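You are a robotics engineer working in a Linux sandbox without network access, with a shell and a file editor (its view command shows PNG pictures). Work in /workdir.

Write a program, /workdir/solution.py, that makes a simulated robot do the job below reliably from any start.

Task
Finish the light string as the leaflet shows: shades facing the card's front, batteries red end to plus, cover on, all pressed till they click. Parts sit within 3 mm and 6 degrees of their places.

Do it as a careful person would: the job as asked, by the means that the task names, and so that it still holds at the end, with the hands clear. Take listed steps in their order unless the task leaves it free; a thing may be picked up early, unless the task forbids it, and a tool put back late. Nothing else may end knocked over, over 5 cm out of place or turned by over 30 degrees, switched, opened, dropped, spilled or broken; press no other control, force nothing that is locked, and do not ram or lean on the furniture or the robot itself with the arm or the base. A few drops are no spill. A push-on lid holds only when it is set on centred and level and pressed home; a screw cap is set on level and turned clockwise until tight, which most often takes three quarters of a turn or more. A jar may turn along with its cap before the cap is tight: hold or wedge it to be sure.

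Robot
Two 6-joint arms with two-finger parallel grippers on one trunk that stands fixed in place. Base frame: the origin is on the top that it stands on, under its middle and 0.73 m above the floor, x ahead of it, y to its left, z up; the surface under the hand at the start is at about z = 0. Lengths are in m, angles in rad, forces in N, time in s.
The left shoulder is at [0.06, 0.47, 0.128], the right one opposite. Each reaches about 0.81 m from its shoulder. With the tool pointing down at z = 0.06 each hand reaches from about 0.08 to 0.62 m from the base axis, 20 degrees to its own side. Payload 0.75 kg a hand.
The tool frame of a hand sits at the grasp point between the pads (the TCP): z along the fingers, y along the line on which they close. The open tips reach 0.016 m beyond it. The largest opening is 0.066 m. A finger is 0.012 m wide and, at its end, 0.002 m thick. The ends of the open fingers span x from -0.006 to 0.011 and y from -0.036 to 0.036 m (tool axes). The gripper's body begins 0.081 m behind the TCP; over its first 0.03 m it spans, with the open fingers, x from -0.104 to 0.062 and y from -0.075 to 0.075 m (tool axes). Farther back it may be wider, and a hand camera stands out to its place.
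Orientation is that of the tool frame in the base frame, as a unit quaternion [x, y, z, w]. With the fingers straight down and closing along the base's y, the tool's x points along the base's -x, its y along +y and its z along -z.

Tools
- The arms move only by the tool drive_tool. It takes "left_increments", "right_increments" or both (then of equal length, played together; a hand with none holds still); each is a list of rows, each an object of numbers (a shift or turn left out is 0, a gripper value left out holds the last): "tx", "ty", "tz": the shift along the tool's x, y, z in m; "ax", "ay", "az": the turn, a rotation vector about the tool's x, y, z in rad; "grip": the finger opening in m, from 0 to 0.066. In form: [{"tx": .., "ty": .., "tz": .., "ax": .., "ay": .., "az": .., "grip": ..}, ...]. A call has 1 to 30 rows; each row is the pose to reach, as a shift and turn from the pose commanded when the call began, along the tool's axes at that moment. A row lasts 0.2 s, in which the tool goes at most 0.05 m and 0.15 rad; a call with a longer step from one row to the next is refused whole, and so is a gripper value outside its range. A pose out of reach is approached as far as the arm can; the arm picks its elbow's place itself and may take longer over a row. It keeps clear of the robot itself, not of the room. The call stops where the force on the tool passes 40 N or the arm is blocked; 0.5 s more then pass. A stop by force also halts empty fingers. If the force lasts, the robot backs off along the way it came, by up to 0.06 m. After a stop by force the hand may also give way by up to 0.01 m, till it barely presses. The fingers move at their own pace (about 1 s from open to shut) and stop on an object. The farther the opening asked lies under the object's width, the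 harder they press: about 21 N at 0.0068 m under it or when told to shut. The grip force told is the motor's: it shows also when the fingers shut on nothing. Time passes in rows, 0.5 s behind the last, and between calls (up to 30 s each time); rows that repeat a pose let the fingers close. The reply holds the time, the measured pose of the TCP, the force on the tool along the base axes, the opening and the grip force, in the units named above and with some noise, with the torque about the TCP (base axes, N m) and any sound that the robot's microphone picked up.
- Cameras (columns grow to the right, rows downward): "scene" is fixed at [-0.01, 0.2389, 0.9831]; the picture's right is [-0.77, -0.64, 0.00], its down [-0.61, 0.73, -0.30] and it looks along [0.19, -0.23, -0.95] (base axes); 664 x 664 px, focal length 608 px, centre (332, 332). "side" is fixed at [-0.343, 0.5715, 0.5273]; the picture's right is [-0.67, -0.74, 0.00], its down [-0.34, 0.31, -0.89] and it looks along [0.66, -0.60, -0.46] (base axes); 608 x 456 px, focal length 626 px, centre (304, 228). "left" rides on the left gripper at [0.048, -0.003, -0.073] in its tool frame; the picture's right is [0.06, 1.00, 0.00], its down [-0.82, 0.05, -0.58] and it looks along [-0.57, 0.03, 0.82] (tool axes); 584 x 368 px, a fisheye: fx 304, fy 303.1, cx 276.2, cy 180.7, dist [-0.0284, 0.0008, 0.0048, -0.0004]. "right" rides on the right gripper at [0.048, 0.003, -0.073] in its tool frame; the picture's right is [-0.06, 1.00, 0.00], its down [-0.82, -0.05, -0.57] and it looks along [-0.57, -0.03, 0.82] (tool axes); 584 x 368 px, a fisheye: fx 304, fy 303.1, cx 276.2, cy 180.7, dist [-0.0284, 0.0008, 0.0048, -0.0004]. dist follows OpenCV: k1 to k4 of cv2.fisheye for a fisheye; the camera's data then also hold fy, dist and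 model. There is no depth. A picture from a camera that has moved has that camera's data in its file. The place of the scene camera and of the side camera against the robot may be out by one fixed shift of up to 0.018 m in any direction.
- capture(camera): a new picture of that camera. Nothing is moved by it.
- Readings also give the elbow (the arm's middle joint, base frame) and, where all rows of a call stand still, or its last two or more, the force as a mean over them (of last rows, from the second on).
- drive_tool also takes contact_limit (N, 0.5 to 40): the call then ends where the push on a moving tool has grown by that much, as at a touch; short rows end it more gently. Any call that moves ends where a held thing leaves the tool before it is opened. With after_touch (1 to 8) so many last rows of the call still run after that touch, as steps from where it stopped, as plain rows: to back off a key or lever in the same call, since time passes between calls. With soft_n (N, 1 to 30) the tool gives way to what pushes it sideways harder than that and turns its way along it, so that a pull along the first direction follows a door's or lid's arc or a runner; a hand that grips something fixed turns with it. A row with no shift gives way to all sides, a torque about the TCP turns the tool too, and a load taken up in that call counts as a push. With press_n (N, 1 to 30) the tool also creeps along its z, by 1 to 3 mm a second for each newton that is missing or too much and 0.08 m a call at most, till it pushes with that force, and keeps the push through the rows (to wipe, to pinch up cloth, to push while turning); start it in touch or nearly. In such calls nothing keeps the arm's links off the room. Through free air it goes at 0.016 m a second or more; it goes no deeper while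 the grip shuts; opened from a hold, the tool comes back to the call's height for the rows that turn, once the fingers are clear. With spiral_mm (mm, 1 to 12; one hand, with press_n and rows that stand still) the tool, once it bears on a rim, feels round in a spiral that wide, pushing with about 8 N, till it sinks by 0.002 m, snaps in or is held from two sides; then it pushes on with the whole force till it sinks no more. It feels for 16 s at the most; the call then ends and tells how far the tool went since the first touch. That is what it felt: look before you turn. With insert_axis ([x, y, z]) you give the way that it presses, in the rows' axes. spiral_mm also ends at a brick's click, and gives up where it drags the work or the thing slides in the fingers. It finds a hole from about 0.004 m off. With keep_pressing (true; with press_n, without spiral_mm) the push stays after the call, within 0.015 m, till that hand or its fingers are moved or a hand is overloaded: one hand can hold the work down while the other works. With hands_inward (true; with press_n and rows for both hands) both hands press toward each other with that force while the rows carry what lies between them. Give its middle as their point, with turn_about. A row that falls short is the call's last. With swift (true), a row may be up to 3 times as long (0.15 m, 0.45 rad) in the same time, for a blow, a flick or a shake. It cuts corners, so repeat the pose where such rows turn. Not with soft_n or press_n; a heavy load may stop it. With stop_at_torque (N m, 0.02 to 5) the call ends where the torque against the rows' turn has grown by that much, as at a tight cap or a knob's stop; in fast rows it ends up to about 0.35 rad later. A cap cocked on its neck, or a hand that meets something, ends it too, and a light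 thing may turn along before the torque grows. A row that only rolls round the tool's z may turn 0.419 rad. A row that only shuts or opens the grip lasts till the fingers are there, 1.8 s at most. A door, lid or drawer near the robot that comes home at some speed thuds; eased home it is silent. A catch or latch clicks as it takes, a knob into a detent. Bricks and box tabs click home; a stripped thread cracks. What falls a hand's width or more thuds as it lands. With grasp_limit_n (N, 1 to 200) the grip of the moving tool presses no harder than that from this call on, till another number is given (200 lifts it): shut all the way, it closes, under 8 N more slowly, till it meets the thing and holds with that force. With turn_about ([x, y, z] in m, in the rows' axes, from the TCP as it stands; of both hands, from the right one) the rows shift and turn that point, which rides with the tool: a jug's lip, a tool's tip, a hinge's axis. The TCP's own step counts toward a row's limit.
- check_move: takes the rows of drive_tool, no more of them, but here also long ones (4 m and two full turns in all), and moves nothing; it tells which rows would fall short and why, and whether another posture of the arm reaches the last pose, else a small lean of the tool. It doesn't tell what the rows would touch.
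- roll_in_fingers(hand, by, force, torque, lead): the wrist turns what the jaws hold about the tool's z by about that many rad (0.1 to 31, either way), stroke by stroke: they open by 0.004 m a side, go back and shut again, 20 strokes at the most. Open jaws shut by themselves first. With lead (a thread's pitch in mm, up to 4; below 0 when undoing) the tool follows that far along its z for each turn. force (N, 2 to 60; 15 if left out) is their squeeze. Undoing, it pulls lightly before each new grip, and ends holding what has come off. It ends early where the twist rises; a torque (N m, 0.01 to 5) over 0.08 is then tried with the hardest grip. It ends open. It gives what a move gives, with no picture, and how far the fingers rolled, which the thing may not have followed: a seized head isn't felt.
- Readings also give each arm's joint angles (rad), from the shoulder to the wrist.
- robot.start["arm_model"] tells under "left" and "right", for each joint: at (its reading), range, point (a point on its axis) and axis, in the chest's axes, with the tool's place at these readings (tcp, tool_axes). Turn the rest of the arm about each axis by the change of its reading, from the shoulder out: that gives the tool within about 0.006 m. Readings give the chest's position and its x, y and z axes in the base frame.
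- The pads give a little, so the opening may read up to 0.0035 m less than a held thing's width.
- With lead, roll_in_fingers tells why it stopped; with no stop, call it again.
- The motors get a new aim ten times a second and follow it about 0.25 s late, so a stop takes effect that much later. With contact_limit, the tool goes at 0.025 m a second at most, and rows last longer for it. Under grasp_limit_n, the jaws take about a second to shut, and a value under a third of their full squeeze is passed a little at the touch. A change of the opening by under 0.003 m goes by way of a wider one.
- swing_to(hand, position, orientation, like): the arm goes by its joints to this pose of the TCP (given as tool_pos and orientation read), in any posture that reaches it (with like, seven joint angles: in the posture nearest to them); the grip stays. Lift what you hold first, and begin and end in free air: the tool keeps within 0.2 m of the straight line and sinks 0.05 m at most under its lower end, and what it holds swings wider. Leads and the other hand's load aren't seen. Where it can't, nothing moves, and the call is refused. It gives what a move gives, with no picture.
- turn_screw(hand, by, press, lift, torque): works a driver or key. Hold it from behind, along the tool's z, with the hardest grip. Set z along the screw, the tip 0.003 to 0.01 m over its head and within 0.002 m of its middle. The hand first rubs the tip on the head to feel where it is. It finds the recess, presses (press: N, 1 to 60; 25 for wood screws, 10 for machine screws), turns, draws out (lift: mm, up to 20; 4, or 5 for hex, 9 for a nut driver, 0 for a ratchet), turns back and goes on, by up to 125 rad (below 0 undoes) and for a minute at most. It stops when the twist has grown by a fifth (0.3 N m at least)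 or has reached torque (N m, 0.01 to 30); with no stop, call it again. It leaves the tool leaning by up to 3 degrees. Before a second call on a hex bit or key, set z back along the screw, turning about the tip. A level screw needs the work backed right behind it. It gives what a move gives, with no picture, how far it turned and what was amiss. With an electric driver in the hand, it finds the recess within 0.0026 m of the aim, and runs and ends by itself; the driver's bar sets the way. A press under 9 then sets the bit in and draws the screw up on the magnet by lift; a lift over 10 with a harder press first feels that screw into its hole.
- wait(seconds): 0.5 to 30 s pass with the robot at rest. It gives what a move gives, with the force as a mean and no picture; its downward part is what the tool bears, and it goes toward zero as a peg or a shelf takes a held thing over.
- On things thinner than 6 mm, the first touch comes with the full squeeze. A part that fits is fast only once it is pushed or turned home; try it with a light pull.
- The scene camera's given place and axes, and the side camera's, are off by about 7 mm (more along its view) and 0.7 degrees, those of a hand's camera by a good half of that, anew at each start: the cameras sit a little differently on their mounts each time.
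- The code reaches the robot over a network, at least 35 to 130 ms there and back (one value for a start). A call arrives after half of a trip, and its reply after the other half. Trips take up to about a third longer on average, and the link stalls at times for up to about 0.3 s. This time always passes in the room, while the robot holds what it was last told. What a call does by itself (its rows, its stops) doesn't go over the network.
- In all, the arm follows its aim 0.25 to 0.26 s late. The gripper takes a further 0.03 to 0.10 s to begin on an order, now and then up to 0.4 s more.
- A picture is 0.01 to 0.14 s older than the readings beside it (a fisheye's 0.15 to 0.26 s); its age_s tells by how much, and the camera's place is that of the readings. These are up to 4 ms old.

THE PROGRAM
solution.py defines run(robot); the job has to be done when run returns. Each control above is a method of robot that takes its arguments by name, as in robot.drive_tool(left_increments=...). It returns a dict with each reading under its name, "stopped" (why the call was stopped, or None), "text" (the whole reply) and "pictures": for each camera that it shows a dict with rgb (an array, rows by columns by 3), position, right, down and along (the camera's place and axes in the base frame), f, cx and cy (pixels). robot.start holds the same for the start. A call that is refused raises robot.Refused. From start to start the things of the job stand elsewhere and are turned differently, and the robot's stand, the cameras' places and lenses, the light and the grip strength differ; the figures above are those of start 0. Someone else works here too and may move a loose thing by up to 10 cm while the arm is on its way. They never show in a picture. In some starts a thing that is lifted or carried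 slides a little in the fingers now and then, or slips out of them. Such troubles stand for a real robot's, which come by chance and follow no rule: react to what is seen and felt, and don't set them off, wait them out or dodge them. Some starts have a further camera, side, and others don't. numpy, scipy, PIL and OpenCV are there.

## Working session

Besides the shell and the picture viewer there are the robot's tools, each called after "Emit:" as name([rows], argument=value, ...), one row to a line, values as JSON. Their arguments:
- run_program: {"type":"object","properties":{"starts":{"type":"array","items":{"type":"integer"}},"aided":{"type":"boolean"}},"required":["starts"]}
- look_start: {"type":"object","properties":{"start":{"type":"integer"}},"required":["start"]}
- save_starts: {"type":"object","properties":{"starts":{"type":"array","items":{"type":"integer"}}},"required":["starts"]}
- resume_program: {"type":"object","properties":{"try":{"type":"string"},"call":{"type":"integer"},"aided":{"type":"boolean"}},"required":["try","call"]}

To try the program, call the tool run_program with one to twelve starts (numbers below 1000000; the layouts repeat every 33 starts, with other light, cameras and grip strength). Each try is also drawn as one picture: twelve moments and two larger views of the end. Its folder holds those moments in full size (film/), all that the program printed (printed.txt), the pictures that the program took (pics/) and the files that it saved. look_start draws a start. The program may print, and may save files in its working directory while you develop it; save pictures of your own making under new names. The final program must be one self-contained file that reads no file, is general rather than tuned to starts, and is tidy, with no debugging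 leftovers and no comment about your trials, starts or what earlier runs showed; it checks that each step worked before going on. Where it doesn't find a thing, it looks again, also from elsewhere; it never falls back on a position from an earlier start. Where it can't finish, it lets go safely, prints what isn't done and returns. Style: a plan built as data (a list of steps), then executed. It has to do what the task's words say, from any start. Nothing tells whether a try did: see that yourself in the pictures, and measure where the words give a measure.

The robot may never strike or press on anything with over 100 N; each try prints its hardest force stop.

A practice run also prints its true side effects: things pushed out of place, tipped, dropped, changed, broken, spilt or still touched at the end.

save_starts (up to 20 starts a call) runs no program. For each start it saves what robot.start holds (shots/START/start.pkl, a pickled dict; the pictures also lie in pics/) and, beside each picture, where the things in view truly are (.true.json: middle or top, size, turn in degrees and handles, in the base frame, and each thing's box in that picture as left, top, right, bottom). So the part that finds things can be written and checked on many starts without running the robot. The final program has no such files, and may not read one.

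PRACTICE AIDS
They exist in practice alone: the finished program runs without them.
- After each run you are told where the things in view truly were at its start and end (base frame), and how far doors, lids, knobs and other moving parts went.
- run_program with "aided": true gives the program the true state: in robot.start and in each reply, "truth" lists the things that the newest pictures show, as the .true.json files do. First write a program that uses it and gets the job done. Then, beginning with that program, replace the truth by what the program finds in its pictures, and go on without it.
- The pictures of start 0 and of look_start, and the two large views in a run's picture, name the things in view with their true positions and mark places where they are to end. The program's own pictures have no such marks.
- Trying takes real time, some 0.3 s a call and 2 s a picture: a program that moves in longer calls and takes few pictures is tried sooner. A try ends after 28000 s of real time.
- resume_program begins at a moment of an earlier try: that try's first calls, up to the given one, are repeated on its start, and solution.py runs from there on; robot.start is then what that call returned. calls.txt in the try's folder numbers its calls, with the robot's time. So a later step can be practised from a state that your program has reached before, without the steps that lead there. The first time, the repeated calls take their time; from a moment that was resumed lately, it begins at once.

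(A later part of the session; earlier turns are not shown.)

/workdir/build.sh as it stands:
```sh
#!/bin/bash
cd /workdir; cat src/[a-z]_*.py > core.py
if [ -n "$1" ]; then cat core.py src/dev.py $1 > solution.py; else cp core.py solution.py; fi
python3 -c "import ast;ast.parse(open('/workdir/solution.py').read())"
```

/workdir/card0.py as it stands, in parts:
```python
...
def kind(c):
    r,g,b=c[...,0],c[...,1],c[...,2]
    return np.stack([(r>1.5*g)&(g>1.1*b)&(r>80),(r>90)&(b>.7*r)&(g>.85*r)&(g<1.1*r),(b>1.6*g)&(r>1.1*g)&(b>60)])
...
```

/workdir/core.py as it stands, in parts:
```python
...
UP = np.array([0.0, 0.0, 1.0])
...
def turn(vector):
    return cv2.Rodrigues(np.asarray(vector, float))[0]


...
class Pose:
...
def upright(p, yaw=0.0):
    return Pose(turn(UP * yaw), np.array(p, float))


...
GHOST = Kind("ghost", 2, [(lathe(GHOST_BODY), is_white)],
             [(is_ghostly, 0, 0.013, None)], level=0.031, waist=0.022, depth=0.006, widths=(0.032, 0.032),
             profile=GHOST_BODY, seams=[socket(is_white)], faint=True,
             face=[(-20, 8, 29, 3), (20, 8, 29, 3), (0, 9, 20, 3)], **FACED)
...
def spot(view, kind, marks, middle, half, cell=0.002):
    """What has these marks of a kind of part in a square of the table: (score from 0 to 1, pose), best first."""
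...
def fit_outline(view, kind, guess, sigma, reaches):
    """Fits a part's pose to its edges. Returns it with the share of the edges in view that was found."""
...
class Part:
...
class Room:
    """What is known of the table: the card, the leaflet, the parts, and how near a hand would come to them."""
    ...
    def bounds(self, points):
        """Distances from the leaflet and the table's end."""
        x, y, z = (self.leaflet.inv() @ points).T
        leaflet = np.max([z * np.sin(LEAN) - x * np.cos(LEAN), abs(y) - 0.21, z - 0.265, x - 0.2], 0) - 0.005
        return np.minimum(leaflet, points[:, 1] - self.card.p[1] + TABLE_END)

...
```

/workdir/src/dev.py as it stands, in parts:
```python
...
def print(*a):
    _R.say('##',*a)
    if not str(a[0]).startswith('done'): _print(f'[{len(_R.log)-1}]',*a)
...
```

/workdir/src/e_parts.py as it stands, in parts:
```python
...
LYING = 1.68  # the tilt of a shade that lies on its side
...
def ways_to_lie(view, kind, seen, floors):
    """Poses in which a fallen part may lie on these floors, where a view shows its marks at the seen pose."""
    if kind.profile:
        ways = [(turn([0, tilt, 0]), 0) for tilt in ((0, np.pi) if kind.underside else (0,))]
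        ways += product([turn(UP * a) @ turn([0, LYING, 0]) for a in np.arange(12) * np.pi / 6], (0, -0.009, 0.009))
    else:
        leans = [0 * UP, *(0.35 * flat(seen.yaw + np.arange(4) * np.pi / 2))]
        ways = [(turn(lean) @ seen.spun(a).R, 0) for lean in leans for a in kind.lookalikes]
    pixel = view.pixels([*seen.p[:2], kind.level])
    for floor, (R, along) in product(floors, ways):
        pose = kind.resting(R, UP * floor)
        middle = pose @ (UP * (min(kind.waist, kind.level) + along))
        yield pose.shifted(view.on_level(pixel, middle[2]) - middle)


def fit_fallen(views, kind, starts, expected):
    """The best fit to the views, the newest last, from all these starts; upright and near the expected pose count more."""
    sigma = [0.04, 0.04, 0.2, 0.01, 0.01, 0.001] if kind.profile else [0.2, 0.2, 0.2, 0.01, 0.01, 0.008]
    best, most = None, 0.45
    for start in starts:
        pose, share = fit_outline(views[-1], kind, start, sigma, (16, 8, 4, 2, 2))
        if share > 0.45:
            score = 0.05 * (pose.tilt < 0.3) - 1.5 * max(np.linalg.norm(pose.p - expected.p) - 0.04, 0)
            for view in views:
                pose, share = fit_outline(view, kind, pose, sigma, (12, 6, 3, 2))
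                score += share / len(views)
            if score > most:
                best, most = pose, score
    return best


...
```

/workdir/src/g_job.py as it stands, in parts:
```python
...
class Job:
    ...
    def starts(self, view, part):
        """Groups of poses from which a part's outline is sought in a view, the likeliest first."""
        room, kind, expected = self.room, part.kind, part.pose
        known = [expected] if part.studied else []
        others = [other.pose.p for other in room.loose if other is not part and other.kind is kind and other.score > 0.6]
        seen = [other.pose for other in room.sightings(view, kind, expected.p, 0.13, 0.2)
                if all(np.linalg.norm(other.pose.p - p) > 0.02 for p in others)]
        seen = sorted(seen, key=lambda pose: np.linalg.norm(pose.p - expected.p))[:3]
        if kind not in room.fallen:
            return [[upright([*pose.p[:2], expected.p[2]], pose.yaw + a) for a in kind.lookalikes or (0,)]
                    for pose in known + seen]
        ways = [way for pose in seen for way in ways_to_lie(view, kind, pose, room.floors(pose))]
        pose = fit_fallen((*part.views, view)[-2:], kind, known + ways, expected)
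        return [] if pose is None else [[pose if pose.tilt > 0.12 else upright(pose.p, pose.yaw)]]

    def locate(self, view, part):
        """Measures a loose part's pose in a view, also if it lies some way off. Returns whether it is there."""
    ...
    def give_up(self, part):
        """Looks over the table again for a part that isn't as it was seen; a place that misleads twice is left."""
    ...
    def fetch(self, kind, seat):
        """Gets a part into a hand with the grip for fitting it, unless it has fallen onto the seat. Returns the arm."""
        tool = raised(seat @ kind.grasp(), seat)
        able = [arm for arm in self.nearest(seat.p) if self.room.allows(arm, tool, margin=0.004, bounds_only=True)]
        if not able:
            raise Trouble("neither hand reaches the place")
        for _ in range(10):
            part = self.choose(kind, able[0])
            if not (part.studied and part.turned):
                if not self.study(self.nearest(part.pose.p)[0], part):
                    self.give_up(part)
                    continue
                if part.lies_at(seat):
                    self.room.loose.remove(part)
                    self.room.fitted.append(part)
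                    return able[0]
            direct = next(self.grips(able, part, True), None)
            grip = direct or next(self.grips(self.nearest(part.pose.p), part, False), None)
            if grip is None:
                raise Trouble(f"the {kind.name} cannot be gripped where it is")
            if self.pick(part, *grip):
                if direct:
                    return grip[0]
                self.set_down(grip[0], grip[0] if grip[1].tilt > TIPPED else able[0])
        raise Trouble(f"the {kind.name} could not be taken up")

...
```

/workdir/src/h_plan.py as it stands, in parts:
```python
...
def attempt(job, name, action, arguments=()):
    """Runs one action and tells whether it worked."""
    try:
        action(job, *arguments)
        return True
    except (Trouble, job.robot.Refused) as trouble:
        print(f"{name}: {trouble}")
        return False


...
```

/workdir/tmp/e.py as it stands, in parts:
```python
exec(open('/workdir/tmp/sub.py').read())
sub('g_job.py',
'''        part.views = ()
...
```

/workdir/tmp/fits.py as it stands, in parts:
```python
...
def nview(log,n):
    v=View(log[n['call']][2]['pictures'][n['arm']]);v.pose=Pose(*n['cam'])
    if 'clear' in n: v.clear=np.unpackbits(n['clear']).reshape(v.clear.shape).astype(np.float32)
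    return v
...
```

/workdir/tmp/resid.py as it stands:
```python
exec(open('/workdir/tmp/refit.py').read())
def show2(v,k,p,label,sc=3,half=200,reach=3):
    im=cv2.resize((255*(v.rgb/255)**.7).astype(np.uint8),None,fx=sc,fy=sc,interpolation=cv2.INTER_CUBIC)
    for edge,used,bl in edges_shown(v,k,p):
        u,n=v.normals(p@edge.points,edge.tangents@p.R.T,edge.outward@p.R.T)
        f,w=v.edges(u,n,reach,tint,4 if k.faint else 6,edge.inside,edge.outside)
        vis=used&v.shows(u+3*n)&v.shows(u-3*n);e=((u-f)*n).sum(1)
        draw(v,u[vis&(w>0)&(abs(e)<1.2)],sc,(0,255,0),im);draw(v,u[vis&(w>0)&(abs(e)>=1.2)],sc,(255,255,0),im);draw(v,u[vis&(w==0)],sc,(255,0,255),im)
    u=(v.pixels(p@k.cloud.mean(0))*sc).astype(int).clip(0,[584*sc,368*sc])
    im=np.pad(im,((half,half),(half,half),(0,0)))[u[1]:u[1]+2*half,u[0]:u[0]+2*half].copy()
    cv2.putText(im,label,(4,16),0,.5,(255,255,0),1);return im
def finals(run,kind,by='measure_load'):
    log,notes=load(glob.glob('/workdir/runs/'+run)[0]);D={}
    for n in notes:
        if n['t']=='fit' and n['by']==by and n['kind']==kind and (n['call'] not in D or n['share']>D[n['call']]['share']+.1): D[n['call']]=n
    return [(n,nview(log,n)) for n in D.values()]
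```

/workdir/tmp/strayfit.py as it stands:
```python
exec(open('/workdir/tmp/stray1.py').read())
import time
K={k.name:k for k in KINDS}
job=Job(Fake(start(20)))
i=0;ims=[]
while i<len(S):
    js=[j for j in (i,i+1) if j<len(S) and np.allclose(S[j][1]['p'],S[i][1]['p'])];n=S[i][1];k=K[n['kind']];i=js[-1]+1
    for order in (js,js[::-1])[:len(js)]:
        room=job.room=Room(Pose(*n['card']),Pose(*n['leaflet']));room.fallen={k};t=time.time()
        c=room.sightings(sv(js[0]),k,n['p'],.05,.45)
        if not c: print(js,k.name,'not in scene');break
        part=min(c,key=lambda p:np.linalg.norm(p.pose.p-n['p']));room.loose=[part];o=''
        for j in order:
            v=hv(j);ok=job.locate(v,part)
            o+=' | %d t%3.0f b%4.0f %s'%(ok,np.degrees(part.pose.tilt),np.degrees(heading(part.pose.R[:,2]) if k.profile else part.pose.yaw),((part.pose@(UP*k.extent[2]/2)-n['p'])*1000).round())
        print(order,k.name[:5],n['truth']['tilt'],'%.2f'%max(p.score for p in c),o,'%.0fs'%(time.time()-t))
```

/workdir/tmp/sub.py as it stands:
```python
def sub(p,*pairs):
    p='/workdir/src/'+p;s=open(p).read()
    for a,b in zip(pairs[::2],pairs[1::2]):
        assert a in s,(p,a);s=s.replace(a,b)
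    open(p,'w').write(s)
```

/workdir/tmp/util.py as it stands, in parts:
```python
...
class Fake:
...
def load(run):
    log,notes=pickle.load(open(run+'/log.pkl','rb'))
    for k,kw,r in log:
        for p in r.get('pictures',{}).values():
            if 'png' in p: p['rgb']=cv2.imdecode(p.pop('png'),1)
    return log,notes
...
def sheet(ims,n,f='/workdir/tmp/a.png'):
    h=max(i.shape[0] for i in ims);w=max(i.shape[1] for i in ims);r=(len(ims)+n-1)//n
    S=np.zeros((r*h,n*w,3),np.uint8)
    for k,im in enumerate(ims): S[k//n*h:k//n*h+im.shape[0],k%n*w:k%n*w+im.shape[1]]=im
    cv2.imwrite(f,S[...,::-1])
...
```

```bash
cd /workdir; cat tmp/refit.py | head -20; cat > tmp/g26.py <<'E'
exec(open('/workdir/tmp/resid.py').read())
log,notes=load('/workdir/runs/019_start26')
ims=[]
for c in (105,108,113):
    n=[n for n in notes if n['t']=='fit' and n['call']==c][-1]
    v=nview(log,n)
    print(c,[(round(s,2),(p.p*1000).round()) for s,p in spot(v,GHOST,GHOST.marks,np.array([.476,.259,0]),.13)][:4])
    best=None
    for dx,dy in product((-.012,0,.012),repeat=2):
        p,s=fit_outline(v,GHOST,upright([.483+dx,.261+dy,0]),[0.04, 0.04, 0.2, 0.01, 0.01, 0.001],(16,8,4,2,2))
        print('  ',dx,dy,round(s,2),(p.p*1000).round(),np.degrees(p.tilt).round())
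        if best is None or s>best[1]: best=p,s
    ims.append(show2(v,GHOST,best[0],'%d up %.2f'%(c,best[1])))
    ims.append(show2(v,GHOST,Pose(*n['pose']),'%d was %.2f'%(c,n['share'])))
sheet(ims[::2]+ims[1::2],3)
E
rm -f tmp/a.png; python3 tmp/g26.py
```

```text
import sys
__name__='x'
exec(open('/workdir/tmp/fits.py').read())
SIG={'measure_load':([0.01, 0.03, 0.01, 0.003, 0.001, 0.003], (16, 8, 4, 2, 2)),'locate':([0.003, 0.003, 0.1, 0.01, 0.01, 0.002], (16, 8, 4, 2, 2)),'inspect':([0.02, 0.02, 0.05, 0.002, 0.002, 0.004], (12, 6, 3, 2, 2))}
def show(v,k,p,label,sc=2,half=170):
    pts=np.vstack([p@e.points[u] for e,u,_ in edges_shown(v,k,p)])
    im=draw(v,v.pixels(pts),sc);u=(v.pixels(p@k.cloud.mean(0))*sc).astype(int).clip(0,[584*sc,368*sc])
    im=np.pad(im,((half,half),(half,half),(0,0)))[u[1]:u[1]+2*half,u[0]:u[0]+2*half].copy()
    im=(255*(im/255)**.7).astype(np.uint8)
    cv2.putText(im,label,(4,16),0,.5,(255,255,0),1);return im
def each(runs,kind,by):
    for run in sorted(g for a in runs for g in glob.glob(f'/workdir/runs/{a}*')):
        log,notes=load(run)
        for n in notes:
            if n['t']=='fit' and n['kind']==kind and n['by']==by: yield run[-11:],n,nview(log,n)
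105 [(0.6, array([540., 323.,   0.])), (0.54, array([484., 197.,   0.])), (0.37, array([606., 353.,   0.])), (0.32, array([540., 197.,   0.]))]
   -0.012 -0.012 0.83 [473. 256.  -0.] 3.0
   -0.012 0 0.88 [473. 255.   0.] 3.0
   -0.012 0.012 0.15 [471. 269.   0.] 2.0
   0 -0.012 0.88 [474. 255.   0.] 2.0
   0 0 0.85 [473. 255.   0.] 3.0
   0 0.012 0.25 [482. 272.  -0.] 2.0
   0.012 -0.012 0.56 [497. 254.   0.] 6.0
   0.012 0 0.53 [497. 254.   0.] 2.0
   0.012 0.012 0.4 [496. 269.  -0.] 1.0
108 [(0.8, array([472., 253.,   0.])), (0.25, array([526., 341.,   0.])), (0.25, array([492., 193.,   0.]))]
   -0.012 -0.012 0.81 [475. 259.  -0.] 2.0
   -0.012 0 0.81 [476. 260.   0.] 3.0
   -0.012 0.012 0.29 [473. 264.   0.] 1.0
   0 -0.012 0.4 [485. 249.  -0.] 3.0
   0 0 0.37 [481. 257.  -0.] 4.0
   0 0.012 0.33 [487. 276.   0.] 3.0
   0.012 -0.012 0.45 [495. 252.   0.] 2.0
   0.012 0 0.39 [497. 260.  -0.] 4.0
   0.012 0.012 0.51 [496. 272.  -0.] 1.0
113 [(0.69, array([474., 227.,   0.])), (0.64, array([492., 281.,   0.])), (0.37, array([508., 221.,   0.])), (0.28, array([444., 289.,   0.]))]
   -0.012 -0.012 0.28 [469. 253.   2.] 4.0
   -0.012 0 0.72 [473. 257.   1.] 0.0
   -0.012 0.012 0.19 [470. 271.   1.] 1.0
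   0 -0.012 0.62 [474. 257.   1.] 2.0
   0 0 0.67 [473. 257.   1.] 1.0
   0 0.012 0.18 [479. 270.   1.] 2.0
   0.012 -0.012 0.53 [486. 254.   0.] 1.0
   0.012 0 0.23 [491. 259.   2.] 1.0
   0.012 0.012 0.21 [495. 271.   1.] 3.0
```

View /workdir/tmp/a.png

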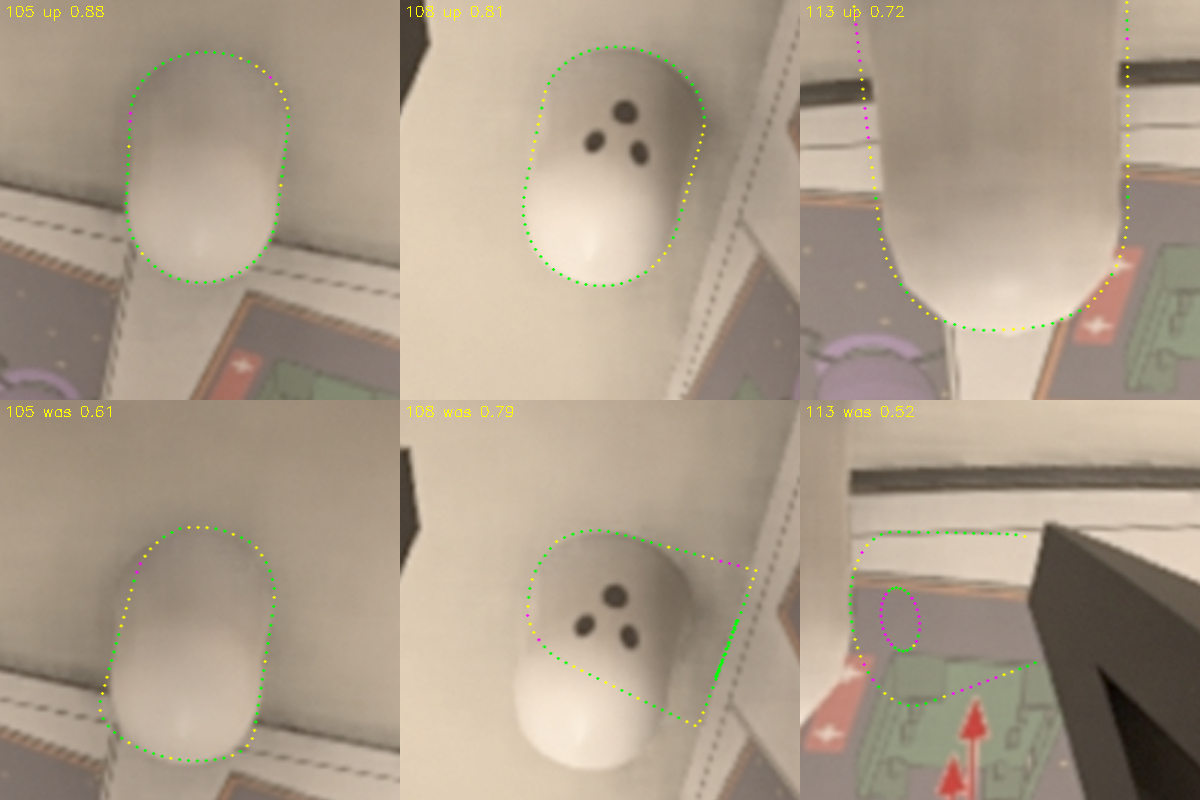

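```bash
cd /workdir; cat > tmp/e1.py <<'E'
exec(open('/workdir/tmp/sub.py').read())
sub('e_parts.py',
'''        ways = [(turn([0, tilt, 0]), 0) for tilt in ((0, np.pi) if kind.underside else (0,))]
        ways += product([turn(UP * a) @ turn([0, LYING, 0]) for a in np.arange(12) * np.pi / 6], (0, -0.009, 0.009))
''','''        on_end = [turn([0, tilt, 0]) for tilt in ((0, np.pi) if kind.underside else (0,))]
        on_side = [turn(UP * a) @ turn([0, LYING, 0]) for a in np.arange(12) * np.pi / 6]
        ways = product(on_end + on_side, (0, -0.009, 0.009))
''',
'''def fit_fallen(views, kind, starts, expected):
    """The best fit to the views, the newest last, from all these starts; upright and near the expected pose count more."""
''','''def fit_fallen(views, kind, starts, expected, possible):
    """The best possible fit to the views, the newest last; being upright and near the expected pose count for it."""
''',
'''    for start in starts:
        pose, share = fit_outline(views[-1], kind, start, sigma, (16, 8, 4, 2, 2))
        if share > 0.45:
''','''    for start in starts:
        pose, share = fit_outline(views[-1], kind, start, sigma, (16, 8, 4, 2, 2))
        if share > 0.45 and possible(pose):
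''')
sub('g_job.py',
'''        known = [expected] if part.studied else []
''','',
'''        if kind not in room.fallen:
''','''        seen.insert(0 if part.studied else len(seen), expected)
        if kind not in room.fallen:
''',
'''[[upright([*pose.p[:2], expected.p[2]], pose.yaw + a) for a in kind.lookalikes or (0,)]
                    for pose in known + seen]''','''[[upright([*pose.p[:2], expected.p[2]], pose.yaw + a) for a in kind.lookalikes or (0,)]
                    for pose in seen]''',
'''        pose = fit_fallen((*part.views, view)[-2:], kind, known + ways, expected)
''','''        pose = fit_fallen((*part.views, view)[-2:], kind, [expected, *ways], expected,
                          lambda pose: room.bounds(pose @ kind.cloud).min() > -0.025)
''',
'''            if grip is None:
                raise''','''            if grip is None:
                self.give_up(part)
                raise''')
sub('h_plan.py','except (Trouble, job.robot.Refused) as','except (Trouble, job.robot.Refused, np.linalg.LinAlgError, cv2.error) as')
E
python3 tmp/e1.py; ./build.sh; cat > tmp/g26b.py <<'E'
exec(open('/workdir/tmp/resid.py').read())
import time
log,notes=load('/workdir/runs/019_start26')
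job=Job(Fake(log[0][2]))
card=Pose(*[n for n in notes if n['t']=='card'][-1]['card'])
import re
l=[x for x in open('/workdir/runs/019_start26/trace.txt') if 'leaflet' in x][0];print(l)
v=[float(x) for x in re.findall(r'-?\d+\.?\d*',l.split('leaflet')[1])]
room=job.room=Room(card,upright(np.array(v[:3])/1000,np.radians(v[3])));room.fallen={GHOST}
part=Part(GHOST,upright([.4759,.2589,0]));room.loose=[part]
for c in (105,108,113):
    n=[n for n in notes if n['t']=='fit' and n['call']==c][-1];t=time.time()
    print(c,job.locate(nview(log,n),part),part.pose.p*1000,np.degrees(part.pose.tilt),time.time()-t)
E
python3 tmp/g26b.py; python3 tmp/strayfit.py
```

```text
[3] leaflet [481.9 140.9   0. ] yaw -12.0 0.99

105 True [474.   255.48   0.58] 0.0 2.2344045639038086
108 True [475.24 258.93   0.54] 0.0 2.451728582382202
113 True [476.02 256.08  -0.17] 0.0 2.0583882331848145
[0, 1] pumpk 90 2.00  | 1 t 94 b   3 [ 1. -2.  1.] | 1 t 96 b   4 [ 1. -3.  1.] 6s
[1, 0] pumpk 90 2.00  | 1 t 96 b   4 [ 1. -3.  1.] | 1 t 95 b   4 [ 1. -2.  2.] 5s
[2, 3] ghost 96 2.00  | 1 t 97 b-129 [ 0.  1. -4.] | 1 t 95 b-131 [-4.  3. -3.] 3s
[3, 2] ghost 96 2.00  | 1 t 96 b-131 [-4.  3. -3.] | 1 t 95 b-131 [ 2.  1. -5.] 4s
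[4] cauld 0 2.00  | 1 t  0 b   0 [ 0. -1. -8.] 2s
[5, 6] pumpk 0 2.00  | 1 t  0 b   0 [ 0.  0. -4.] | 1 t  0 b   0 [-2.  1. -3.] 8s
[6, 5] pumpk 0 2.00  | 1 t  0 b   0 [-2.  1. -3.] | 1 t  0 b   0 [ 1.  0. -5.] 10s
[7, 8] ghost 96 2.00  | 1 t 96 b-119 [ 1. -2. -4.] | 1 t 98 b-118 [ 4.  1. -6.] 2s
[8, 7] ghost 96 2.00  | 1 t100 b-116 [ 4.  1. -6.] | 1 t 96 b-120 [ 1. -2. -4.] 3s
[9, 10] cauld 0 2.00  | 1 t  0 b   0 [-0.  1. -2.] | 1 t  0 b   0 [-1.  2. -3.] 4s
[10, 9] cauld 0 2.00  | 1 t  0 b   0 [-1.  2. -3.] | 1 t  0 b   0 [-0.  1. -3.] 5s
[11, 12] batte 18 2.00  | 1 t 13 b  15 [ 1. -1. -2.] | 1 t  8 b  16 [ 0. -2.  1.] 3s
[12, 11] batte 18 2.00  | 1 t 21 b  22 [ 10.  18. -25.] | 1 t 12 b  15 [ 1. -0. -0.] 2s
[13, 14] cover 30 2.00  | 1 t 30 b  15 [ 1. -0. -1.] | 1 t 31 b  12 [ 0.  4. -2.] 6s
[14, 13] cover 30 2.00  | 1 t 31 b  12 [ 0.  4. -2.] | 1 t 30 b  15 [ 1. -0. -2.] 5s
[15, 16] pumpk 90 2.00  | 1 t 93 b 109 [ 2. -1. -4.] | 1 t 92 b 109 [-0. -0. -1.] 7s
[16, 15] pumpk 90 2.00  | 1 t 93 b 109 [-0. -0. -1.] | 1 t 91 b 109 [ 2. -1. -4.] 6s
[17, 18] ghost 96 2.00  | 1 t 95 b 161 [ 1.  1. -2.] | 1 t 96 b 160 [-1.  0. -2.] 4s
[18, 17] ghost 96 2.00  | 1 t 96 b 160 [-1.  0. -2.] | 1 t 95 b 161 [ 0.  1. -1.] 3s
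[19, 20] cauld 180 2.00  | 1 t179 b -13 [-1. -1. -2.] | 1 t179 b  46 [-0. -1. -1.] 4s
[20, 19] cauld 180 2.00  | 1 t179 b  60 [-0. -0. -1.] | 1 t179 b -10 [-1. -1. -2.] 4s
[21, 22] pumpk 0 2.00  | 1 t  0 b   0 [-2.  0. -3.] | 1 t  0 b   0 [-4.  0. -2.] 7s
[22, 21] pumpk 0 2.00  | 1 t  0 b   0 [-4.  0. -2.] | 1 t  0 b   0 [-2.  0. -3.] 7s
[23, 24] ghost 96 2.00  | 1 t 96 b 112 [ 2.  0. -4.] | 1 t 96 b 112 [ 0.  1. -3.] 4s
[24, 23] ghost 96 2.00  | 1 t 97 b 112 [ 0.  0. -3.] | 1 t 95 b 112 [ 2.  0. -4.] 4s
[25, 26] cauld 180 2.00  | 1 t179 b  -5 [ 0.  0. -0.] | 1 t180 b 119 [-1.  0. -0.] 6s
[26, 25] cauld 180 2.00  | 1 t180 b 129 [-1.  0.  0.] | 1 t179 b  -2 [ 0.  0. -0.] 7s
[27, 28] batte 11 2.00  | 1 t  0 b  36 [ 1.  1. -1.] | 1 t  0 b  36 [1. 0. 0.] 3s
[28, 27] batte 11 2.00  | 1 t 20 b   2 [  26. -111.  -28.] | 1 t  0 b  36 [ 1.  1. -1.] 2s
[29, 30] cover 14 2.00  | 1 t 11 b-161 [-0.  1.  1.] | 1 t 13 b-159 [ 0.  0. -1.] 9s
[30, 29] cover 14 2.00  | 1 t 13 b-159 [ 0.  0. -1.] | 1 t 11 b-161 [-0.  1.  1.] 9s
[31, 32] pumpk 0 2.00  | 1 t  0 b   0 [-0.  0. -3.] | 1 t  0 b   0 [-2.  1. -3.] 12s
[32, 31] pumpk 0 2.00  | 1 t107 b 126 [-4.  3. -7.] | 1 t  0 b   0 [-0.  0. -3.] 10s
[33, 34] ghost 0 2.00  | 1 t  0 b   0 [-1.  3.  2.] | 1 t  0 b   0 [-1. -0.  1.] 4s
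[34, 33] ghost 0 2.00  | 1 t  0 b   0 [-1. -0.  1.] | 1 t  0 b   0 [-1.  3.  2.] 4s
[35, 36] cauld 180 2.00  | 1 t180 b  83 [ 1.  0. -1.] | 1 t179 b 159 [-1.  1. -2.] 11s
[36, 35] cauld 180 2.00  | 1 t179 b 166 [-1.  2. -2.] | 1 t180 b 114 [ 1.  0. -1.] 10s
[37, 38] pumpk 0 2.00  | 1 t  0 b   0 [-0. -0. -1.] | 1 t  0 b   0 [-1. -2. -1.] 5s
[38, 37] pumpk 0 2.00  | 1 t  0 b   0 [-1. -2. -1.] | 1 t  0 b   0 [-0. -0. -0.] 5s
[39, 40] ghost 96 2.00  | 1 t 96 b -57 [ 2. -2. -2.] | 1 t 95 b -57 [-2. -0. -3.] 3s
[40, 39] ghost 96 2.00  | 1 t 94 b -57 [-1. -1. -4.] | 1 t 94 b -58 [ 4. -3. -4.] 3s
[41, 42] cauld 0 2.00  | 1 t  0 b   0 [ 0.  2. -2.] | 0 t  0 b   0 [ 0.  2. -2.] 6s
[42, 41] cauld 0 2.00  | 0 t  0 b   0 [ 0.  2. -2.] | 1 t  0 b   0 [ 0.  2. -2.] 6s
[43, 44] batte 23 2.00  | 1 t 16 b -10 [-0. -1.  2.] | 1 t 17 b  -5 [ 0.  1. -1.] 3s
[44, 43] batte 23 2.00  | 1 t 26 b  -4 [ 1. -0.  1.] | 1 t 17 b  -9 [-0. -1.  2.] 3s
[45, 46] cover 15 2.00  | 1 t 15 b  24 [ 1.  0. -0.] | 1 t 14 b  23 [-2.  5. -2.] 7s
[46, 45] cover 15 2.00  | 1 t 14 b  23 [-2.  4. -2.] | 1 t 15 b  24 [ 1.  0. -0.] 6s
[47, 48] pumpk 109 2.00  | 1 t110 b  22 [ 0.  0. -1.] | 1 t110 b  23 [-1.  2. -2.] 9s
[48, 47] pumpk 109 2.00  | 1 t104 b  97 [-3.  4. -2.] | 1 t110 b  22 [ 0.  0. -1.] 10s
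```

```bash
cd /workdir; ./build.sh exp/none.py
```

```text
(no output)
```

Emit:
run_program(starts=[53,54,55,56,57,58,59,60,61,62,63,64])

```text
start 53: the program ran to its end; ended at 742 s after 662 calls; force stops 0; side effects: none; picture: runs/020_start53/film.png
truly, at the start (base frame, m): pumpkin shade middle [0.06, 0.234, 0.02], turned -87.0 degrees; ghost shade middle [0.057, -0.176, 0.022], turned -105.0 degrees; cauldron shade middle [0.141, 0.334, 0.017], turned -117.0 degrees; pumpkin shade middle [0.321, -0.348, 0.02], turned -151.0 degrees; ghost shade middle [0.241, 0.406, 0.022], turned -64.0 degrees; cauldron shade middle [0.261, 0.304, 0.017], turned -88.0 degrees; battery middle [0.237, -0.237, 0.011], turned -90.0 degrees; battery middle [0.277, -0.237, 0.011], turned -90.0 degrees; battery cover middle [0.155, -0.336, 0.011], turned -83.0 degrees; light string card middle [0.225, 0.04, 0.024], turned -90.0 degrees; leaflet middle [0.473, 0.151, 0.133], turned -85.0 degrees; ball of twine middle [0.217, 0.496, 0.036], turned -121.0 degrees
truly, at the end (base frame, m): pumpkin shade middle [0.203, 0.2, 0.036], turned -90.0 degrees; ghost shade middle [0.203, 0.016, 0.038], turned -89.0 degrees; cauldron shade middle [0.203, 0.108, 0.033], turned -72.0 degrees; pumpkin shade middle [0.247, 0.062, 0.036], turned -90.0 degrees; ghost shade middle [0.247, 0.154, 0.038], turned -89.0 degrees; cauldron shade middle [0.247, -0.03, 0.033], turned -88.0 degrees; battery middle [0.24, -0.098, 0.022], turned -90.0 degrees; battery middle [0.21, -0.098, 0.022], turned -90.0 degrees; battery cover middle [0.225, -0.098, 0.034], turned 90.0 degrees; ball of twine middle [0.217, 0.496, 0.036], turned -121.0 degrees; leaflet middle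 [0.473, 0.151, 0.133], turned -85.0 degrees
calls 663 pics 58 cpu 18

start 54: the program ran to its end; ended at 621 s after 547 calls; force stops 0; side effects: none; picture: runs/020_start54/film.png
truly, at the start (base frame, m): pumpkin shade middle [0.156, 0.225, 0.02], turned -71.0 degrees; ghost shade middle [0.068, -0.182, 0.022], turned -35.0 degrees; cauldron shade middle [0.195, 0.312, 0.017], turned -121.0 degrees; pumpkin shade middle [0.402, -0.44, 0.02], turned 135.0 degrees; ghost shade middle [0.288, 0.347, 0.022], turned -77.0 degrees; cauldron shade middle [0.23, 0.236, 0.017], turned -87.0 degrees; battery middle [0.287, -0.287, 0.011], turned -90.0 degrees; battery middle [0.327, -0.287, 0.011], turned -90.0 degrees; battery cover middle [0.225, -0.435, 0.011], turned -146.0 degrees; light string card middle [0.275, -0.01, 0.024], turned -90.0 degrees; leaflet middle [0.507, 0.098, 0.133], turned -105.0 degrees; ball of twine middle [0.218, 0.45, 0.036], turned -81.0 degrees
truly, at the end (base frame, m): pumpkin shade middle [0.253, 0.15, 0.036], turned -89.0 degrees; ghost shade middle [0.253, -0.034, 0.038], turned -90.0 degrees; cauldron shade middle [0.253, 0.058, 0.033], turned -121.0 degrees; pumpkin shade middle [0.297, 0.012, 0.036], turned -90.0 degrees; ghost shade middle [0.297, 0.104, 0.038], turned -91.0 degrees; cauldron shade middle [0.297, -0.08, 0.033], turned -87.0 degrees; battery middle [0.291, -0.148, 0.021], turned -90.0 degrees; battery middle [0.261, -0.148, 0.021], turned -91.0 degrees; battery cover middle [0.275, -0.148, 0.034], turned 90.0 degrees; ball of twine middle [0.218, 0.45, 0.036], turned -81.0 degrees; leaflet middle [0.507, 0.098, 0.133], turned -105.0 degrees
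calls 548 pics 57 cpu 16

start 55: the program ran to its end; ended at 759 s after 610 calls; force stops 0; side effects: none; picture: runs/020_start55/film.png
truly, at the start (base frame, m): pumpkin shade middle [0.125, 0.313, 0.02], turned 42.0 degrees; ghost shade middle [0.119, -0.175, 0.022], turned -86.0 degrees; cauldron shade middle [0.221, 0.278, 0.017], turned -87.0 degrees; pumpkin shade middle [0.287, -0.308, 0.02], turned -118.0 degrees; ghost shade middle [0.402, 0.354, 0.022], turned -29.0 degrees; cauldron shade middle [0.384, 0.277, 0.017], turned -120.0 degrees; battery middle [0.287, -0.237, 0.011], turned -90.0 degrees; battery middle [0.329, -0.233, 0.011], turned -92.0 degrees; battery cover middle [0.137, -0.317, 0.011], turned -145.0 degrees; light string card middle [0.275, 0.04, 0.024], turned -90.0 degrees; leaflet middle [0.559, -0.03, 0.133], turned -96.0 degrees; ball of twine middle [0.286, 0.501, 0.036], turned -75.0 degrees
truly, at the end (base frame, m): pumpkin shade middle [0.253, 0.201, 0.036], turned -89.0 degrees; ghost shade middle [0.253, 0.017, 0.038], turned -90.0 degrees; cauldron shade middle [0.253, 0.109, 0.033], turned -27.0 degrees; pumpkin shade middle [0.297, 0.063, 0.036], turned -90.0 degrees; ghost shade middle [0.297, 0.155, 0.038], turned -90.0 degrees; cauldron shade middle [0.297, -0.029, 0.033], turned -121.0 degrees; battery middle [0.29, -0.097, 0.022], turned -90.0 degrees; battery middle [0.26, -0.097, 0.022], turned -90.0 degrees; battery cover middle [0.275, -0.097, 0.034], turned 90.0 degrees; ball of twine middle [0.286, 0.501, 0.036], turned -75.0 degrees
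calls 611 pics 59 cpu 17

start 56: the program ran to its end; ended at 721 s after 572 calls; force stops 0; side effects: none; picture: runs/020_start56/film.png
truly, at the start (base frame, m): pumpkin shade middle [0.115, 0.24, 0.02], turned -52.0 degrees; ghost shade middle [0.143, -0.199, 0.022], turned -96.0 degrees; cauldron shade middle [0.201, 0.286, 0.017], turned -121.0 degrees; pumpkin shade middle [0.41, -0.275, 0.02], turned 111.0 degrees; ghost shade middle [0.309, 0.399, 0.022], turned -34.0 degrees; cauldron shade middle [0.328, 0.28, 0.017], turned 20.0 degrees; battery middle [0.285, -0.231, 0.011], turned -87.0 degrees; battery middle [0.327, -0.237, 0.011], turned -90.0 degrees; battery cover middle [0.209, -0.329, 0.011], turned -57.0 degrees; light string card middle [0.275, 0.04, 0.024], turned -90.0 degrees; leaflet middle [0.541, 0.029, 0.133], turned -94.0 degrees; ball of twine middle [0.269, 0.499, 0.036], turned -98.0 degrees
truly, at the end (base frame, m): pumpkin shade middle [0.254, 0.2, 0.036], turned -90.0 degrees; ghost shade middle [0.254, 0.016, 0.038], turned -90.0 degrees; cauldron shade middle [0.254, 0.108, 0.033], turned -121.0 degrees; pumpkin shade middle [0.298, 0.062, 0.036], turned -90.0 degrees; ghost shade middle [0.298, 0.154, 0.038], turned -90.0 degrees; cauldron shade middle [0.298, -0.03, 0.033], turned 65.0 degrees; battery middle [0.291, -0.098, 0.021], turned -90.0 degrees; battery middle [0.261, -0.098, 0.022], turned -90.0 degrees; battery cover middle [0.276, -0.098, 0.034], turned -90.0 degrees; ball of twine middle [0.269, 0.499, 0.036], turned -98.0 degrees
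calls 573 pics 59 cpu 16

start 57: the program ran to its end; ended at 711 s after 613 calls; force stops 0; side effects: none; picture: runs/020_start57/film.png
truly, at the start (base frame, m): pumpkin shade middle [0.125, 0.248, 0.02], turned -47.0 degrees; ghost shade middle [0.159, -0.284, 0.022], turned 28.0 degrees; cauldron shade middle [0.162, 0.326, 0.017], turned -90.0 degrees; pumpkin shade middle [0.259, -0.383, 0.02], turned -145.0 degrees; ghost shade middle [0.34, 0.247, 0.022], turned -57.0 degrees; cauldron shade middle [0.232, 0.237, 0.017], turned -10.0 degrees; battery middle [0.284, -0.296, 0.011], turned -85.0 degrees; battery middle [0.327, -0.287, 0.011], turned -90.0 degrees; battery cover middle [0.174, -0.372, 0.011], turned -74.0 degrees; light string card middle [0.275, -0.01, 0.024], turned -90.0 degrees; ball of twine middle [0.251, 0.439, 0.036], turned -127.0 degrees; leaflet middle [0.563, -0.141, 0.133], turned -77.0 degrees
truly, at the end (base frame, m): pumpkin shade middle [0.252, 0.15, 0.036], turned -90.0 degrees; ghost shade middle [0.252, -0.034, 0.038], turned -89.0 degrees; cauldron shade middle [0.252, 0.058, 0.033], turned -89.0 degrees; pumpkin shade middle [0.296, 0.012, 0.036], turned -90.0 degrees; ghost shade middle [0.296, 0.104, 0.038], turned -90.0 degrees; cauldron shade middle [0.296, -0.08, 0.033], turned -10.0 degrees; battery middle [0.289, -0.148, 0.022], turned -90.0 degrees; battery cover middle [0.274, -0.148, 0.034], turned 90.0 degrees; ball of twine middle [0.251, 0.439, 0.036], turned -127.0 degrees; leaflet middle [0.563, -0.141, 0.133], turned -77.0 degrees
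calls 614 pics 61 cpu 18

start 58: the program ran to its end; ended at 815 s after 681 calls; force stops 0; side effects: none; picture: runs/020_start58/film.png
truly, at the start (base frame, m): pumpkin shade middle [0.12, 0.279, 0.02], turned -58.0 degrees; ghost shade middle [0.094, -0.162, 0.022], turned 160.0 degrees; cauldron shade middle [0.147, 0.347, 0.017], turned -78.0 degrees; pumpkin shade middle [0.42, -0.289, 0.02], turned -118.0 degrees; ghost shade middle [0.343, 0.412, 0.022], turned -79.0 degrees; cauldron shade middle [0.264, 0.295, 0.017], turned -116.0 degrees; battery middle [0.287, -0.237, 0.011], turned -90.0 degrees; battery middle [0.327, -0.237, 0.011], turned -90.0 degrees; battery cover middle [0.153, -0.335, 0.011], turned -139.0 degrees; light string card middle [0.275, 0.04, 0.024], turned -90.0 degrees; leaflet middle [0.524, 0.071, 0.133], turned -92.0 degrees; ball of twine middle [0.278, 0.502, 0.036], turned -95.0 degrees
truly, at the end (base frame, m): pumpkin shade middle [0.253, 0.201, 0.036], turned -89.0 degrees; ghost shade middle [0.253, 0.017, 0.038], turned -89.0 degrees; cauldron shade middle [0.253, 0.109, 0.033], turned -35.0 degrees; pumpkin shade middle [0.297, 0.063, 0.036], turned -90.0 degrees; ghost shade middle [0.297, 0.155, 0.038], turned -90.0 degrees; cauldron shade middle [0.298, -0.029, 0.033], turned -117.0 degrees; battery middle [0.291, -0.097, 0.021], turned -91.0 degrees; battery middle [0.26, -0.097, 0.021], turned -90.0 degrees; battery cover middle [0.276, -0.097, 0.034], turned 90.0 degrees; ball of twine middle [0.278, 0.502, 0.036], turned -95.0 degrees
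calls 682 pics 60 cpu 18

start 59: the program ran to its end; ended at 751 s after 654 calls; force stops 0; side effects: none; picture: runs/020_start59/film.png
truly, at the start (base frame, m): pumpkin shade middle [0.174, 0.155, 0.02], turned -91.0 degrees; ghost shade middle [0.108, -0.19, 0.022], turned -89.0 degrees; cauldron shade middle [0.165, 0.315, 0.017], turned -63.0 degrees; pumpkin shade middle [0.383, -0.244, 0.02], turned -137.0 degrees; ghost shade middle [0.392, 0.263, 0.022], turned 88.0 degrees; cauldron shade middle [0.182, 0.23, 0.017], turned -104.0 degrees; battery middle [0.287, -0.287, 0.011], turned -90.0 degrees; battery middle [0.327, -0.287, 0.011], turned -90.0 degrees; battery cover middle [0.195, -0.402, 0.011], turned -76.0 degrees; light string card middle [0.275, -0.01, 0.024], turned -90.0 degrees; leaflet middle [0.581, 0.127, 0.133], turned -102.0 degrees; ball of twine middle [0.225, 0.445, 0.036], turned -81.0 degrees
truly, at the end (base frame, m): pumpkin shade middle [0.252, 0.151, 0.036], turned -90.0 degrees; ghost shade middle [0.252, -0.033, 0.038], turned -90.0 degrees; cauldron shade middle [0.252, 0.059, 0.033], turned -62.0 degrees; pumpkin shade middle [0.296, 0.013, 0.036], turned -90.0 degrees; ghost shade middle [0.296, 0.105, 0.038], turned -90.0 degrees; cauldron shade middle [0.296, -0.079, 0.033], turned -104.0 degrees; battery cover middle [0.274, -0.147, 0.034], turned 90.0 degrees; ball of twine middle [0.225, 0.445, 0.036], turned -81.0 degrees; leaflet middle [0.581, 0.127, 0.133], turned -102.0 degrees
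calls 655 pics 64 cpu 21

start 60: the program ran to its end; ended at 733 s after 608 calls; force stops 0; side effects: none; picture: runs/020_start60/film.png
truly, at the start (base frame, m): pumpkin shade middle [0.1, 0.209, 0.02], turned -92.0 degrees; ghost shade middle [0.131, -0.128, 0.022], turned -135.0 degrees; cauldron shade middle [0.166, 0.372, 0.017], turned -126.0 degrees; pumpkin shade middle [0.231, -0.266, 0.02], turned -168.0 degrees; ghost shade middle [0.276, 0.3, 0.022], turned 143.0 degrees; cauldron shade middle [0.385, 0.274, 0.017], turned -105.0 degrees; battery middle [0.287, -0.246, 0.011], turned -87.0 degrees; battery middle [0.327, -0.237, 0.011], turned -90.0 degrees; battery cover middle [0.117, -0.319, 0.011], turned -99.0 degrees; light string card middle [0.275, 0.04, 0.024], turned -90.0 degrees; leaflet middle [0.567, -0.025, 0.133], turned -104.0 degrees; ball of twine middle [0.271, 0.479, 0.036], turned -110.0 degrees
truly, at the end (base frame, m): pumpkin shade middle [0.253, 0.2, 0.036], turned -89.0 degrees; ghost shade middle [0.253, 0.016, 0.038], turned -90.0 degrees; cauldron shade middle [0.253, 0.108, 0.033], turned -97.0 degrees; pumpkin shade middle [0.297, 0.062, 0.036], turned -90.0 degrees; ghost shade middle [0.297, 0.154, 0.038], turned -90.0 degrees; cauldron shade middle [0.297, -0.03, 0.033], turned -105.0 degrees; battery middle [0.29, -0.098, 0.022], turned -90.0 degrees; battery middle [0.26, -0.098, 0.021], turned -90.0 degrees; battery cover middle [0.275, -0.098, 0.034], turned 90.0 degrees; ball of twine middle [0.271, 0.479, 0.036], turned -110.0 degrees
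calls 609 pics 58 cpu 18

start 61: the program ran to its end; ended at 764 s after 672 calls; force stops 0; side effects: none; picture: runs/020_start61/film.png
truly, at the start (base frame, m): pumpkin shade middle [0.095, 0.216, 0.02], turned 41.0 degrees; ghost shade middle [0.137, -0.212, 0.022], turned -91.0 degrees; cauldron shade middle [0.151, 0.292, 0.017], turned -122.0 degrees; pumpkin shade middle [0.278, -0.412, 0.02], turned -102.0 degrees; ghost shade middle [0.241, 0.325, 0.022], turned -35.0 degrees; cauldron shade middle [0.367, 0.241, 0.017], turned -137.0 degrees; battery middle [0.287, -0.287, 0.011], turned -90.0 degrees; battery middle [0.327, -0.287, 0.011], turned -90.0 degrees; battery cover middle [0.196, -0.385, 0.011], turned -92.0 degrees; light string card middle [0.275, -0.01, 0.024], turned -90.0 degrees; ball of twine middle [0.29, 0.426, 0.036], turned -84.0 degrees; leaflet middle [0.522, -0.137, 0.133], turned -71.0 degrees
truly, at the end (base frame, m): pumpkin shade middle [0.253, 0.151, 0.036], turned -90.0 degrees; ghost shade middle [0.253, -0.033, 0.038], turned -89.0 degrees; cauldron shade middle [0.253, 0.059, 0.033], turned -122.0 degrees; pumpkin shade middle [0.297, 0.013, 0.036], turned -90.0 degrees; ghost shade middle [0.297, 0.105, 0.038], turned -90.0 degrees; cauldron shade middle [0.297, -0.079, 0.033], turned -138.0 degrees; battery middle [0.29, -0.147, 0.021], turned -90.0 degrees; battery middle [0.26, -0.147, 0.021], turned -90.0 degrees; battery cover middle [0.275, -0.147, 0.034], turned 90.0 degrees; ball of twine middle [0.29, 0.426, 0.036], turned -84.0 degrees; leaflet middle [0.522, -0.137, 0.133], turned -71.0 degrees
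calls 673 pics 61 cpu 19

start 62: the program ran to its end; ended at 820 s after 697 calls; force stops 0; side effects: none; picture: runs/020_start62/film.png
truly, at the start (base frame, m): pumpkin shade middle [0.159, 0.231, 0.02], turned -69.0 degrees; ghost shade middle [0.154, -0.227, 0.022], turned -135.0 degrees; cauldron shade middle [0.197, 0.3, 0.017], turned -79.0 degrees; pumpkin shade middle [0.272, -0.387, 0.02], turned -90.0 degrees; ghost shade middle [0.256, 0.293, 0.022], turned -77.0 degrees; cauldron shade middle [0.319, 0.248, 0.017], turned -87.0 degrees; battery middle [0.287, -0.287, 0.011], turned -90.0 degrees; battery middle [0.329, -0.296, 0.011], turned -88.0 degrees; battery cover middle [0.106, -0.331, 0.011], turned -92.0 degrees; light string card middle [0.275, -0.01, 0.024], turned -90.0 degrees; leaflet middle [0.534, 0.079, 0.133], turned -100.0 degrees; ball of twine middle [0.212, 0.409, 0.036], turned -108.0 degrees
truly, at the end (base frame, m): pumpkin shade middle [0.253, 0.15, 0.036], turned -89.0 degrees; ghost shade middle [0.254, -0.034, 0.038], turned -90.0 degrees; cauldron shade middle [0.254, 0.058, 0.033], turned -79.0 degrees; pumpkin shade middle [0.298, 0.012, 0.036], turned -90.0 degrees; ghost shade middle [0.297, 0.104, 0.038], turned -90.0 degrees; cauldron shade middle [0.298, -0.08, 0.033], turned -87.0 degrees; battery middle [0.291, -0.148, 0.022], turned -90.0 degrees; battery middle [0.261, -0.148, 0.021], turned -89.0 degrees; battery cover middle [0.276, -0.148, 0.034], turned 90.0 degrees; ball of twine middle [0.212, 0.409, 0.036], turned -108.0 degrees
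calls 698 pics 67 cpu 20

start 63: the program ran to its end; ended at 681 s after 581 calls; force stops 0; side effects: none; picture: runs/020_start63/film.png
truly, at the start (base frame, m): pumpkin shade middle [0.173, 0.252, 0.02], turned -10.0 degrees; ghost shade middle [0.135, -0.188, 0.022], turned -85.0 degrees; cauldron shade middle [0.161, 0.321, 0.017], turned -74.0 degrees; pumpkin shade middle [0.428, -0.294, 0.02], turned -113.0 degrees; ghost shade middle [0.378, 0.233, 0.022], turned -44.0 degrees; cauldron shade middle [0.274, 0.263, 0.017], turned -92.0 degrees; battery middle [0.287, -0.294, 0.011], turned -88.0 degrees; battery middle [0.327, -0.287, 0.011], turned -90.0 degrees; battery cover middle [0.103, -0.307, 0.011], turned -37.0 degrees; light string card middle [0.275, -0.01, 0.024], turned -90.0 degrees; leaflet middle [0.54, -0.025, 0.133], turned -89.0 degrees; ball of twine middle [0.213, 0.409, 0.036], turned -73.0 degrees
truly, at the end (base frame, m): pumpkin shade middle [0.253, 0.151, 0.036], turned -90.0 degrees; ghost shade middle [0.253, -0.033, 0.038], turned -89.0 degrees; cauldron shade middle [0.253, 0.059, 0.033], turned -74.0 degrees; pumpkin shade middle [0.297, 0.013, 0.036], turned -91.0 degrees; ghost shade middle [0.297, 0.105, 0.038], turned -90.0 degrees; cauldron shade middle [0.297, -0.079, 0.033], turned -92.0 degrees; battery middle [0.29, -0.147, 0.022], turned -90.0 degrees; battery middle [0.26, -0.147, 0.022], turned -90.0 degrees; battery cover middle [0.275, -0.147, 0.034], turned 90.0 degrees; ball of twine middle [0.213, 0.409, 0.036], turned -73.0 degrees
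calls 582 pics 57 cpu 16

start 64: the program ran to its end; ended at 740 s after 597 calls; force stops 0; side effects: none; picture: runs/020_start64/film.png
truly, at the start (base frame, m): pumpkin shade middle [0.067, 0.222, 0.02], turned -47.0 degrees; ghost shade middle [0.092, -0.122, 0.022], turned 38.0 degrees; cauldron shade middle [0.072, 0.309, 0.017], turned -156.0 degrees; pumpkin shade middle [0.147, -0.363, 0.02], turned -106.0 degrees; ghost shade middle [0.205, 0.339, 0.022], turned -76.0 degrees; cauldron shade middle [0.344, 0.29, 0.017], turned -66.0 degrees; battery middle [0.237, -0.237, 0.011], turned -90.0 degrees; battery middle [0.28, -0.241, 0.011], turned -90.0 degrees; battery cover middle [0.098, -0.213, 0.011], turned -96.0 degrees; ball of twine middle [0.237, 0.476, 0.036], turned -71.0 degrees; leaflet middle [0.511, 0.114, 0.133], turned -96.0 degrees; light string card middle [0.225, 0.04, 0.024], turned -90.0 degrees
truly, at the end (base frame, m): pumpkin shade middle [0.204, 0.2, 0.036], turned -90.0 degrees; ghost shade middle [0.204, 0.016, 0.038], turned -90.0 degrees; cauldron shade middle [0.204, 0.108, 0.033], turned -101.0 degrees; pumpkin shade middle [0.248, 0.062, 0.036], turned -88.0 degrees; ghost shade middle [0.248, 0.154, 0.038], turned -90.0 degrees; cauldron shade middle [0.248, -0.03, 0.033], turned -65.0 degrees; battery middle [0.241, -0.098, 0.022], turned -90.0 degrees; battery middle [0.211, -0.098, 0.022], turned -90.0 degrees; battery cover middle [0.226, -0.098, 0.034], turned 90.0 degrees; ball of twine middle [0.237, 0.476, 0.036], turned -71.0 degrees; leaflet middle [0.511, 0.114, 0.133], turned -96.0 degrees
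calls 598 pics 59 cpu 19
```

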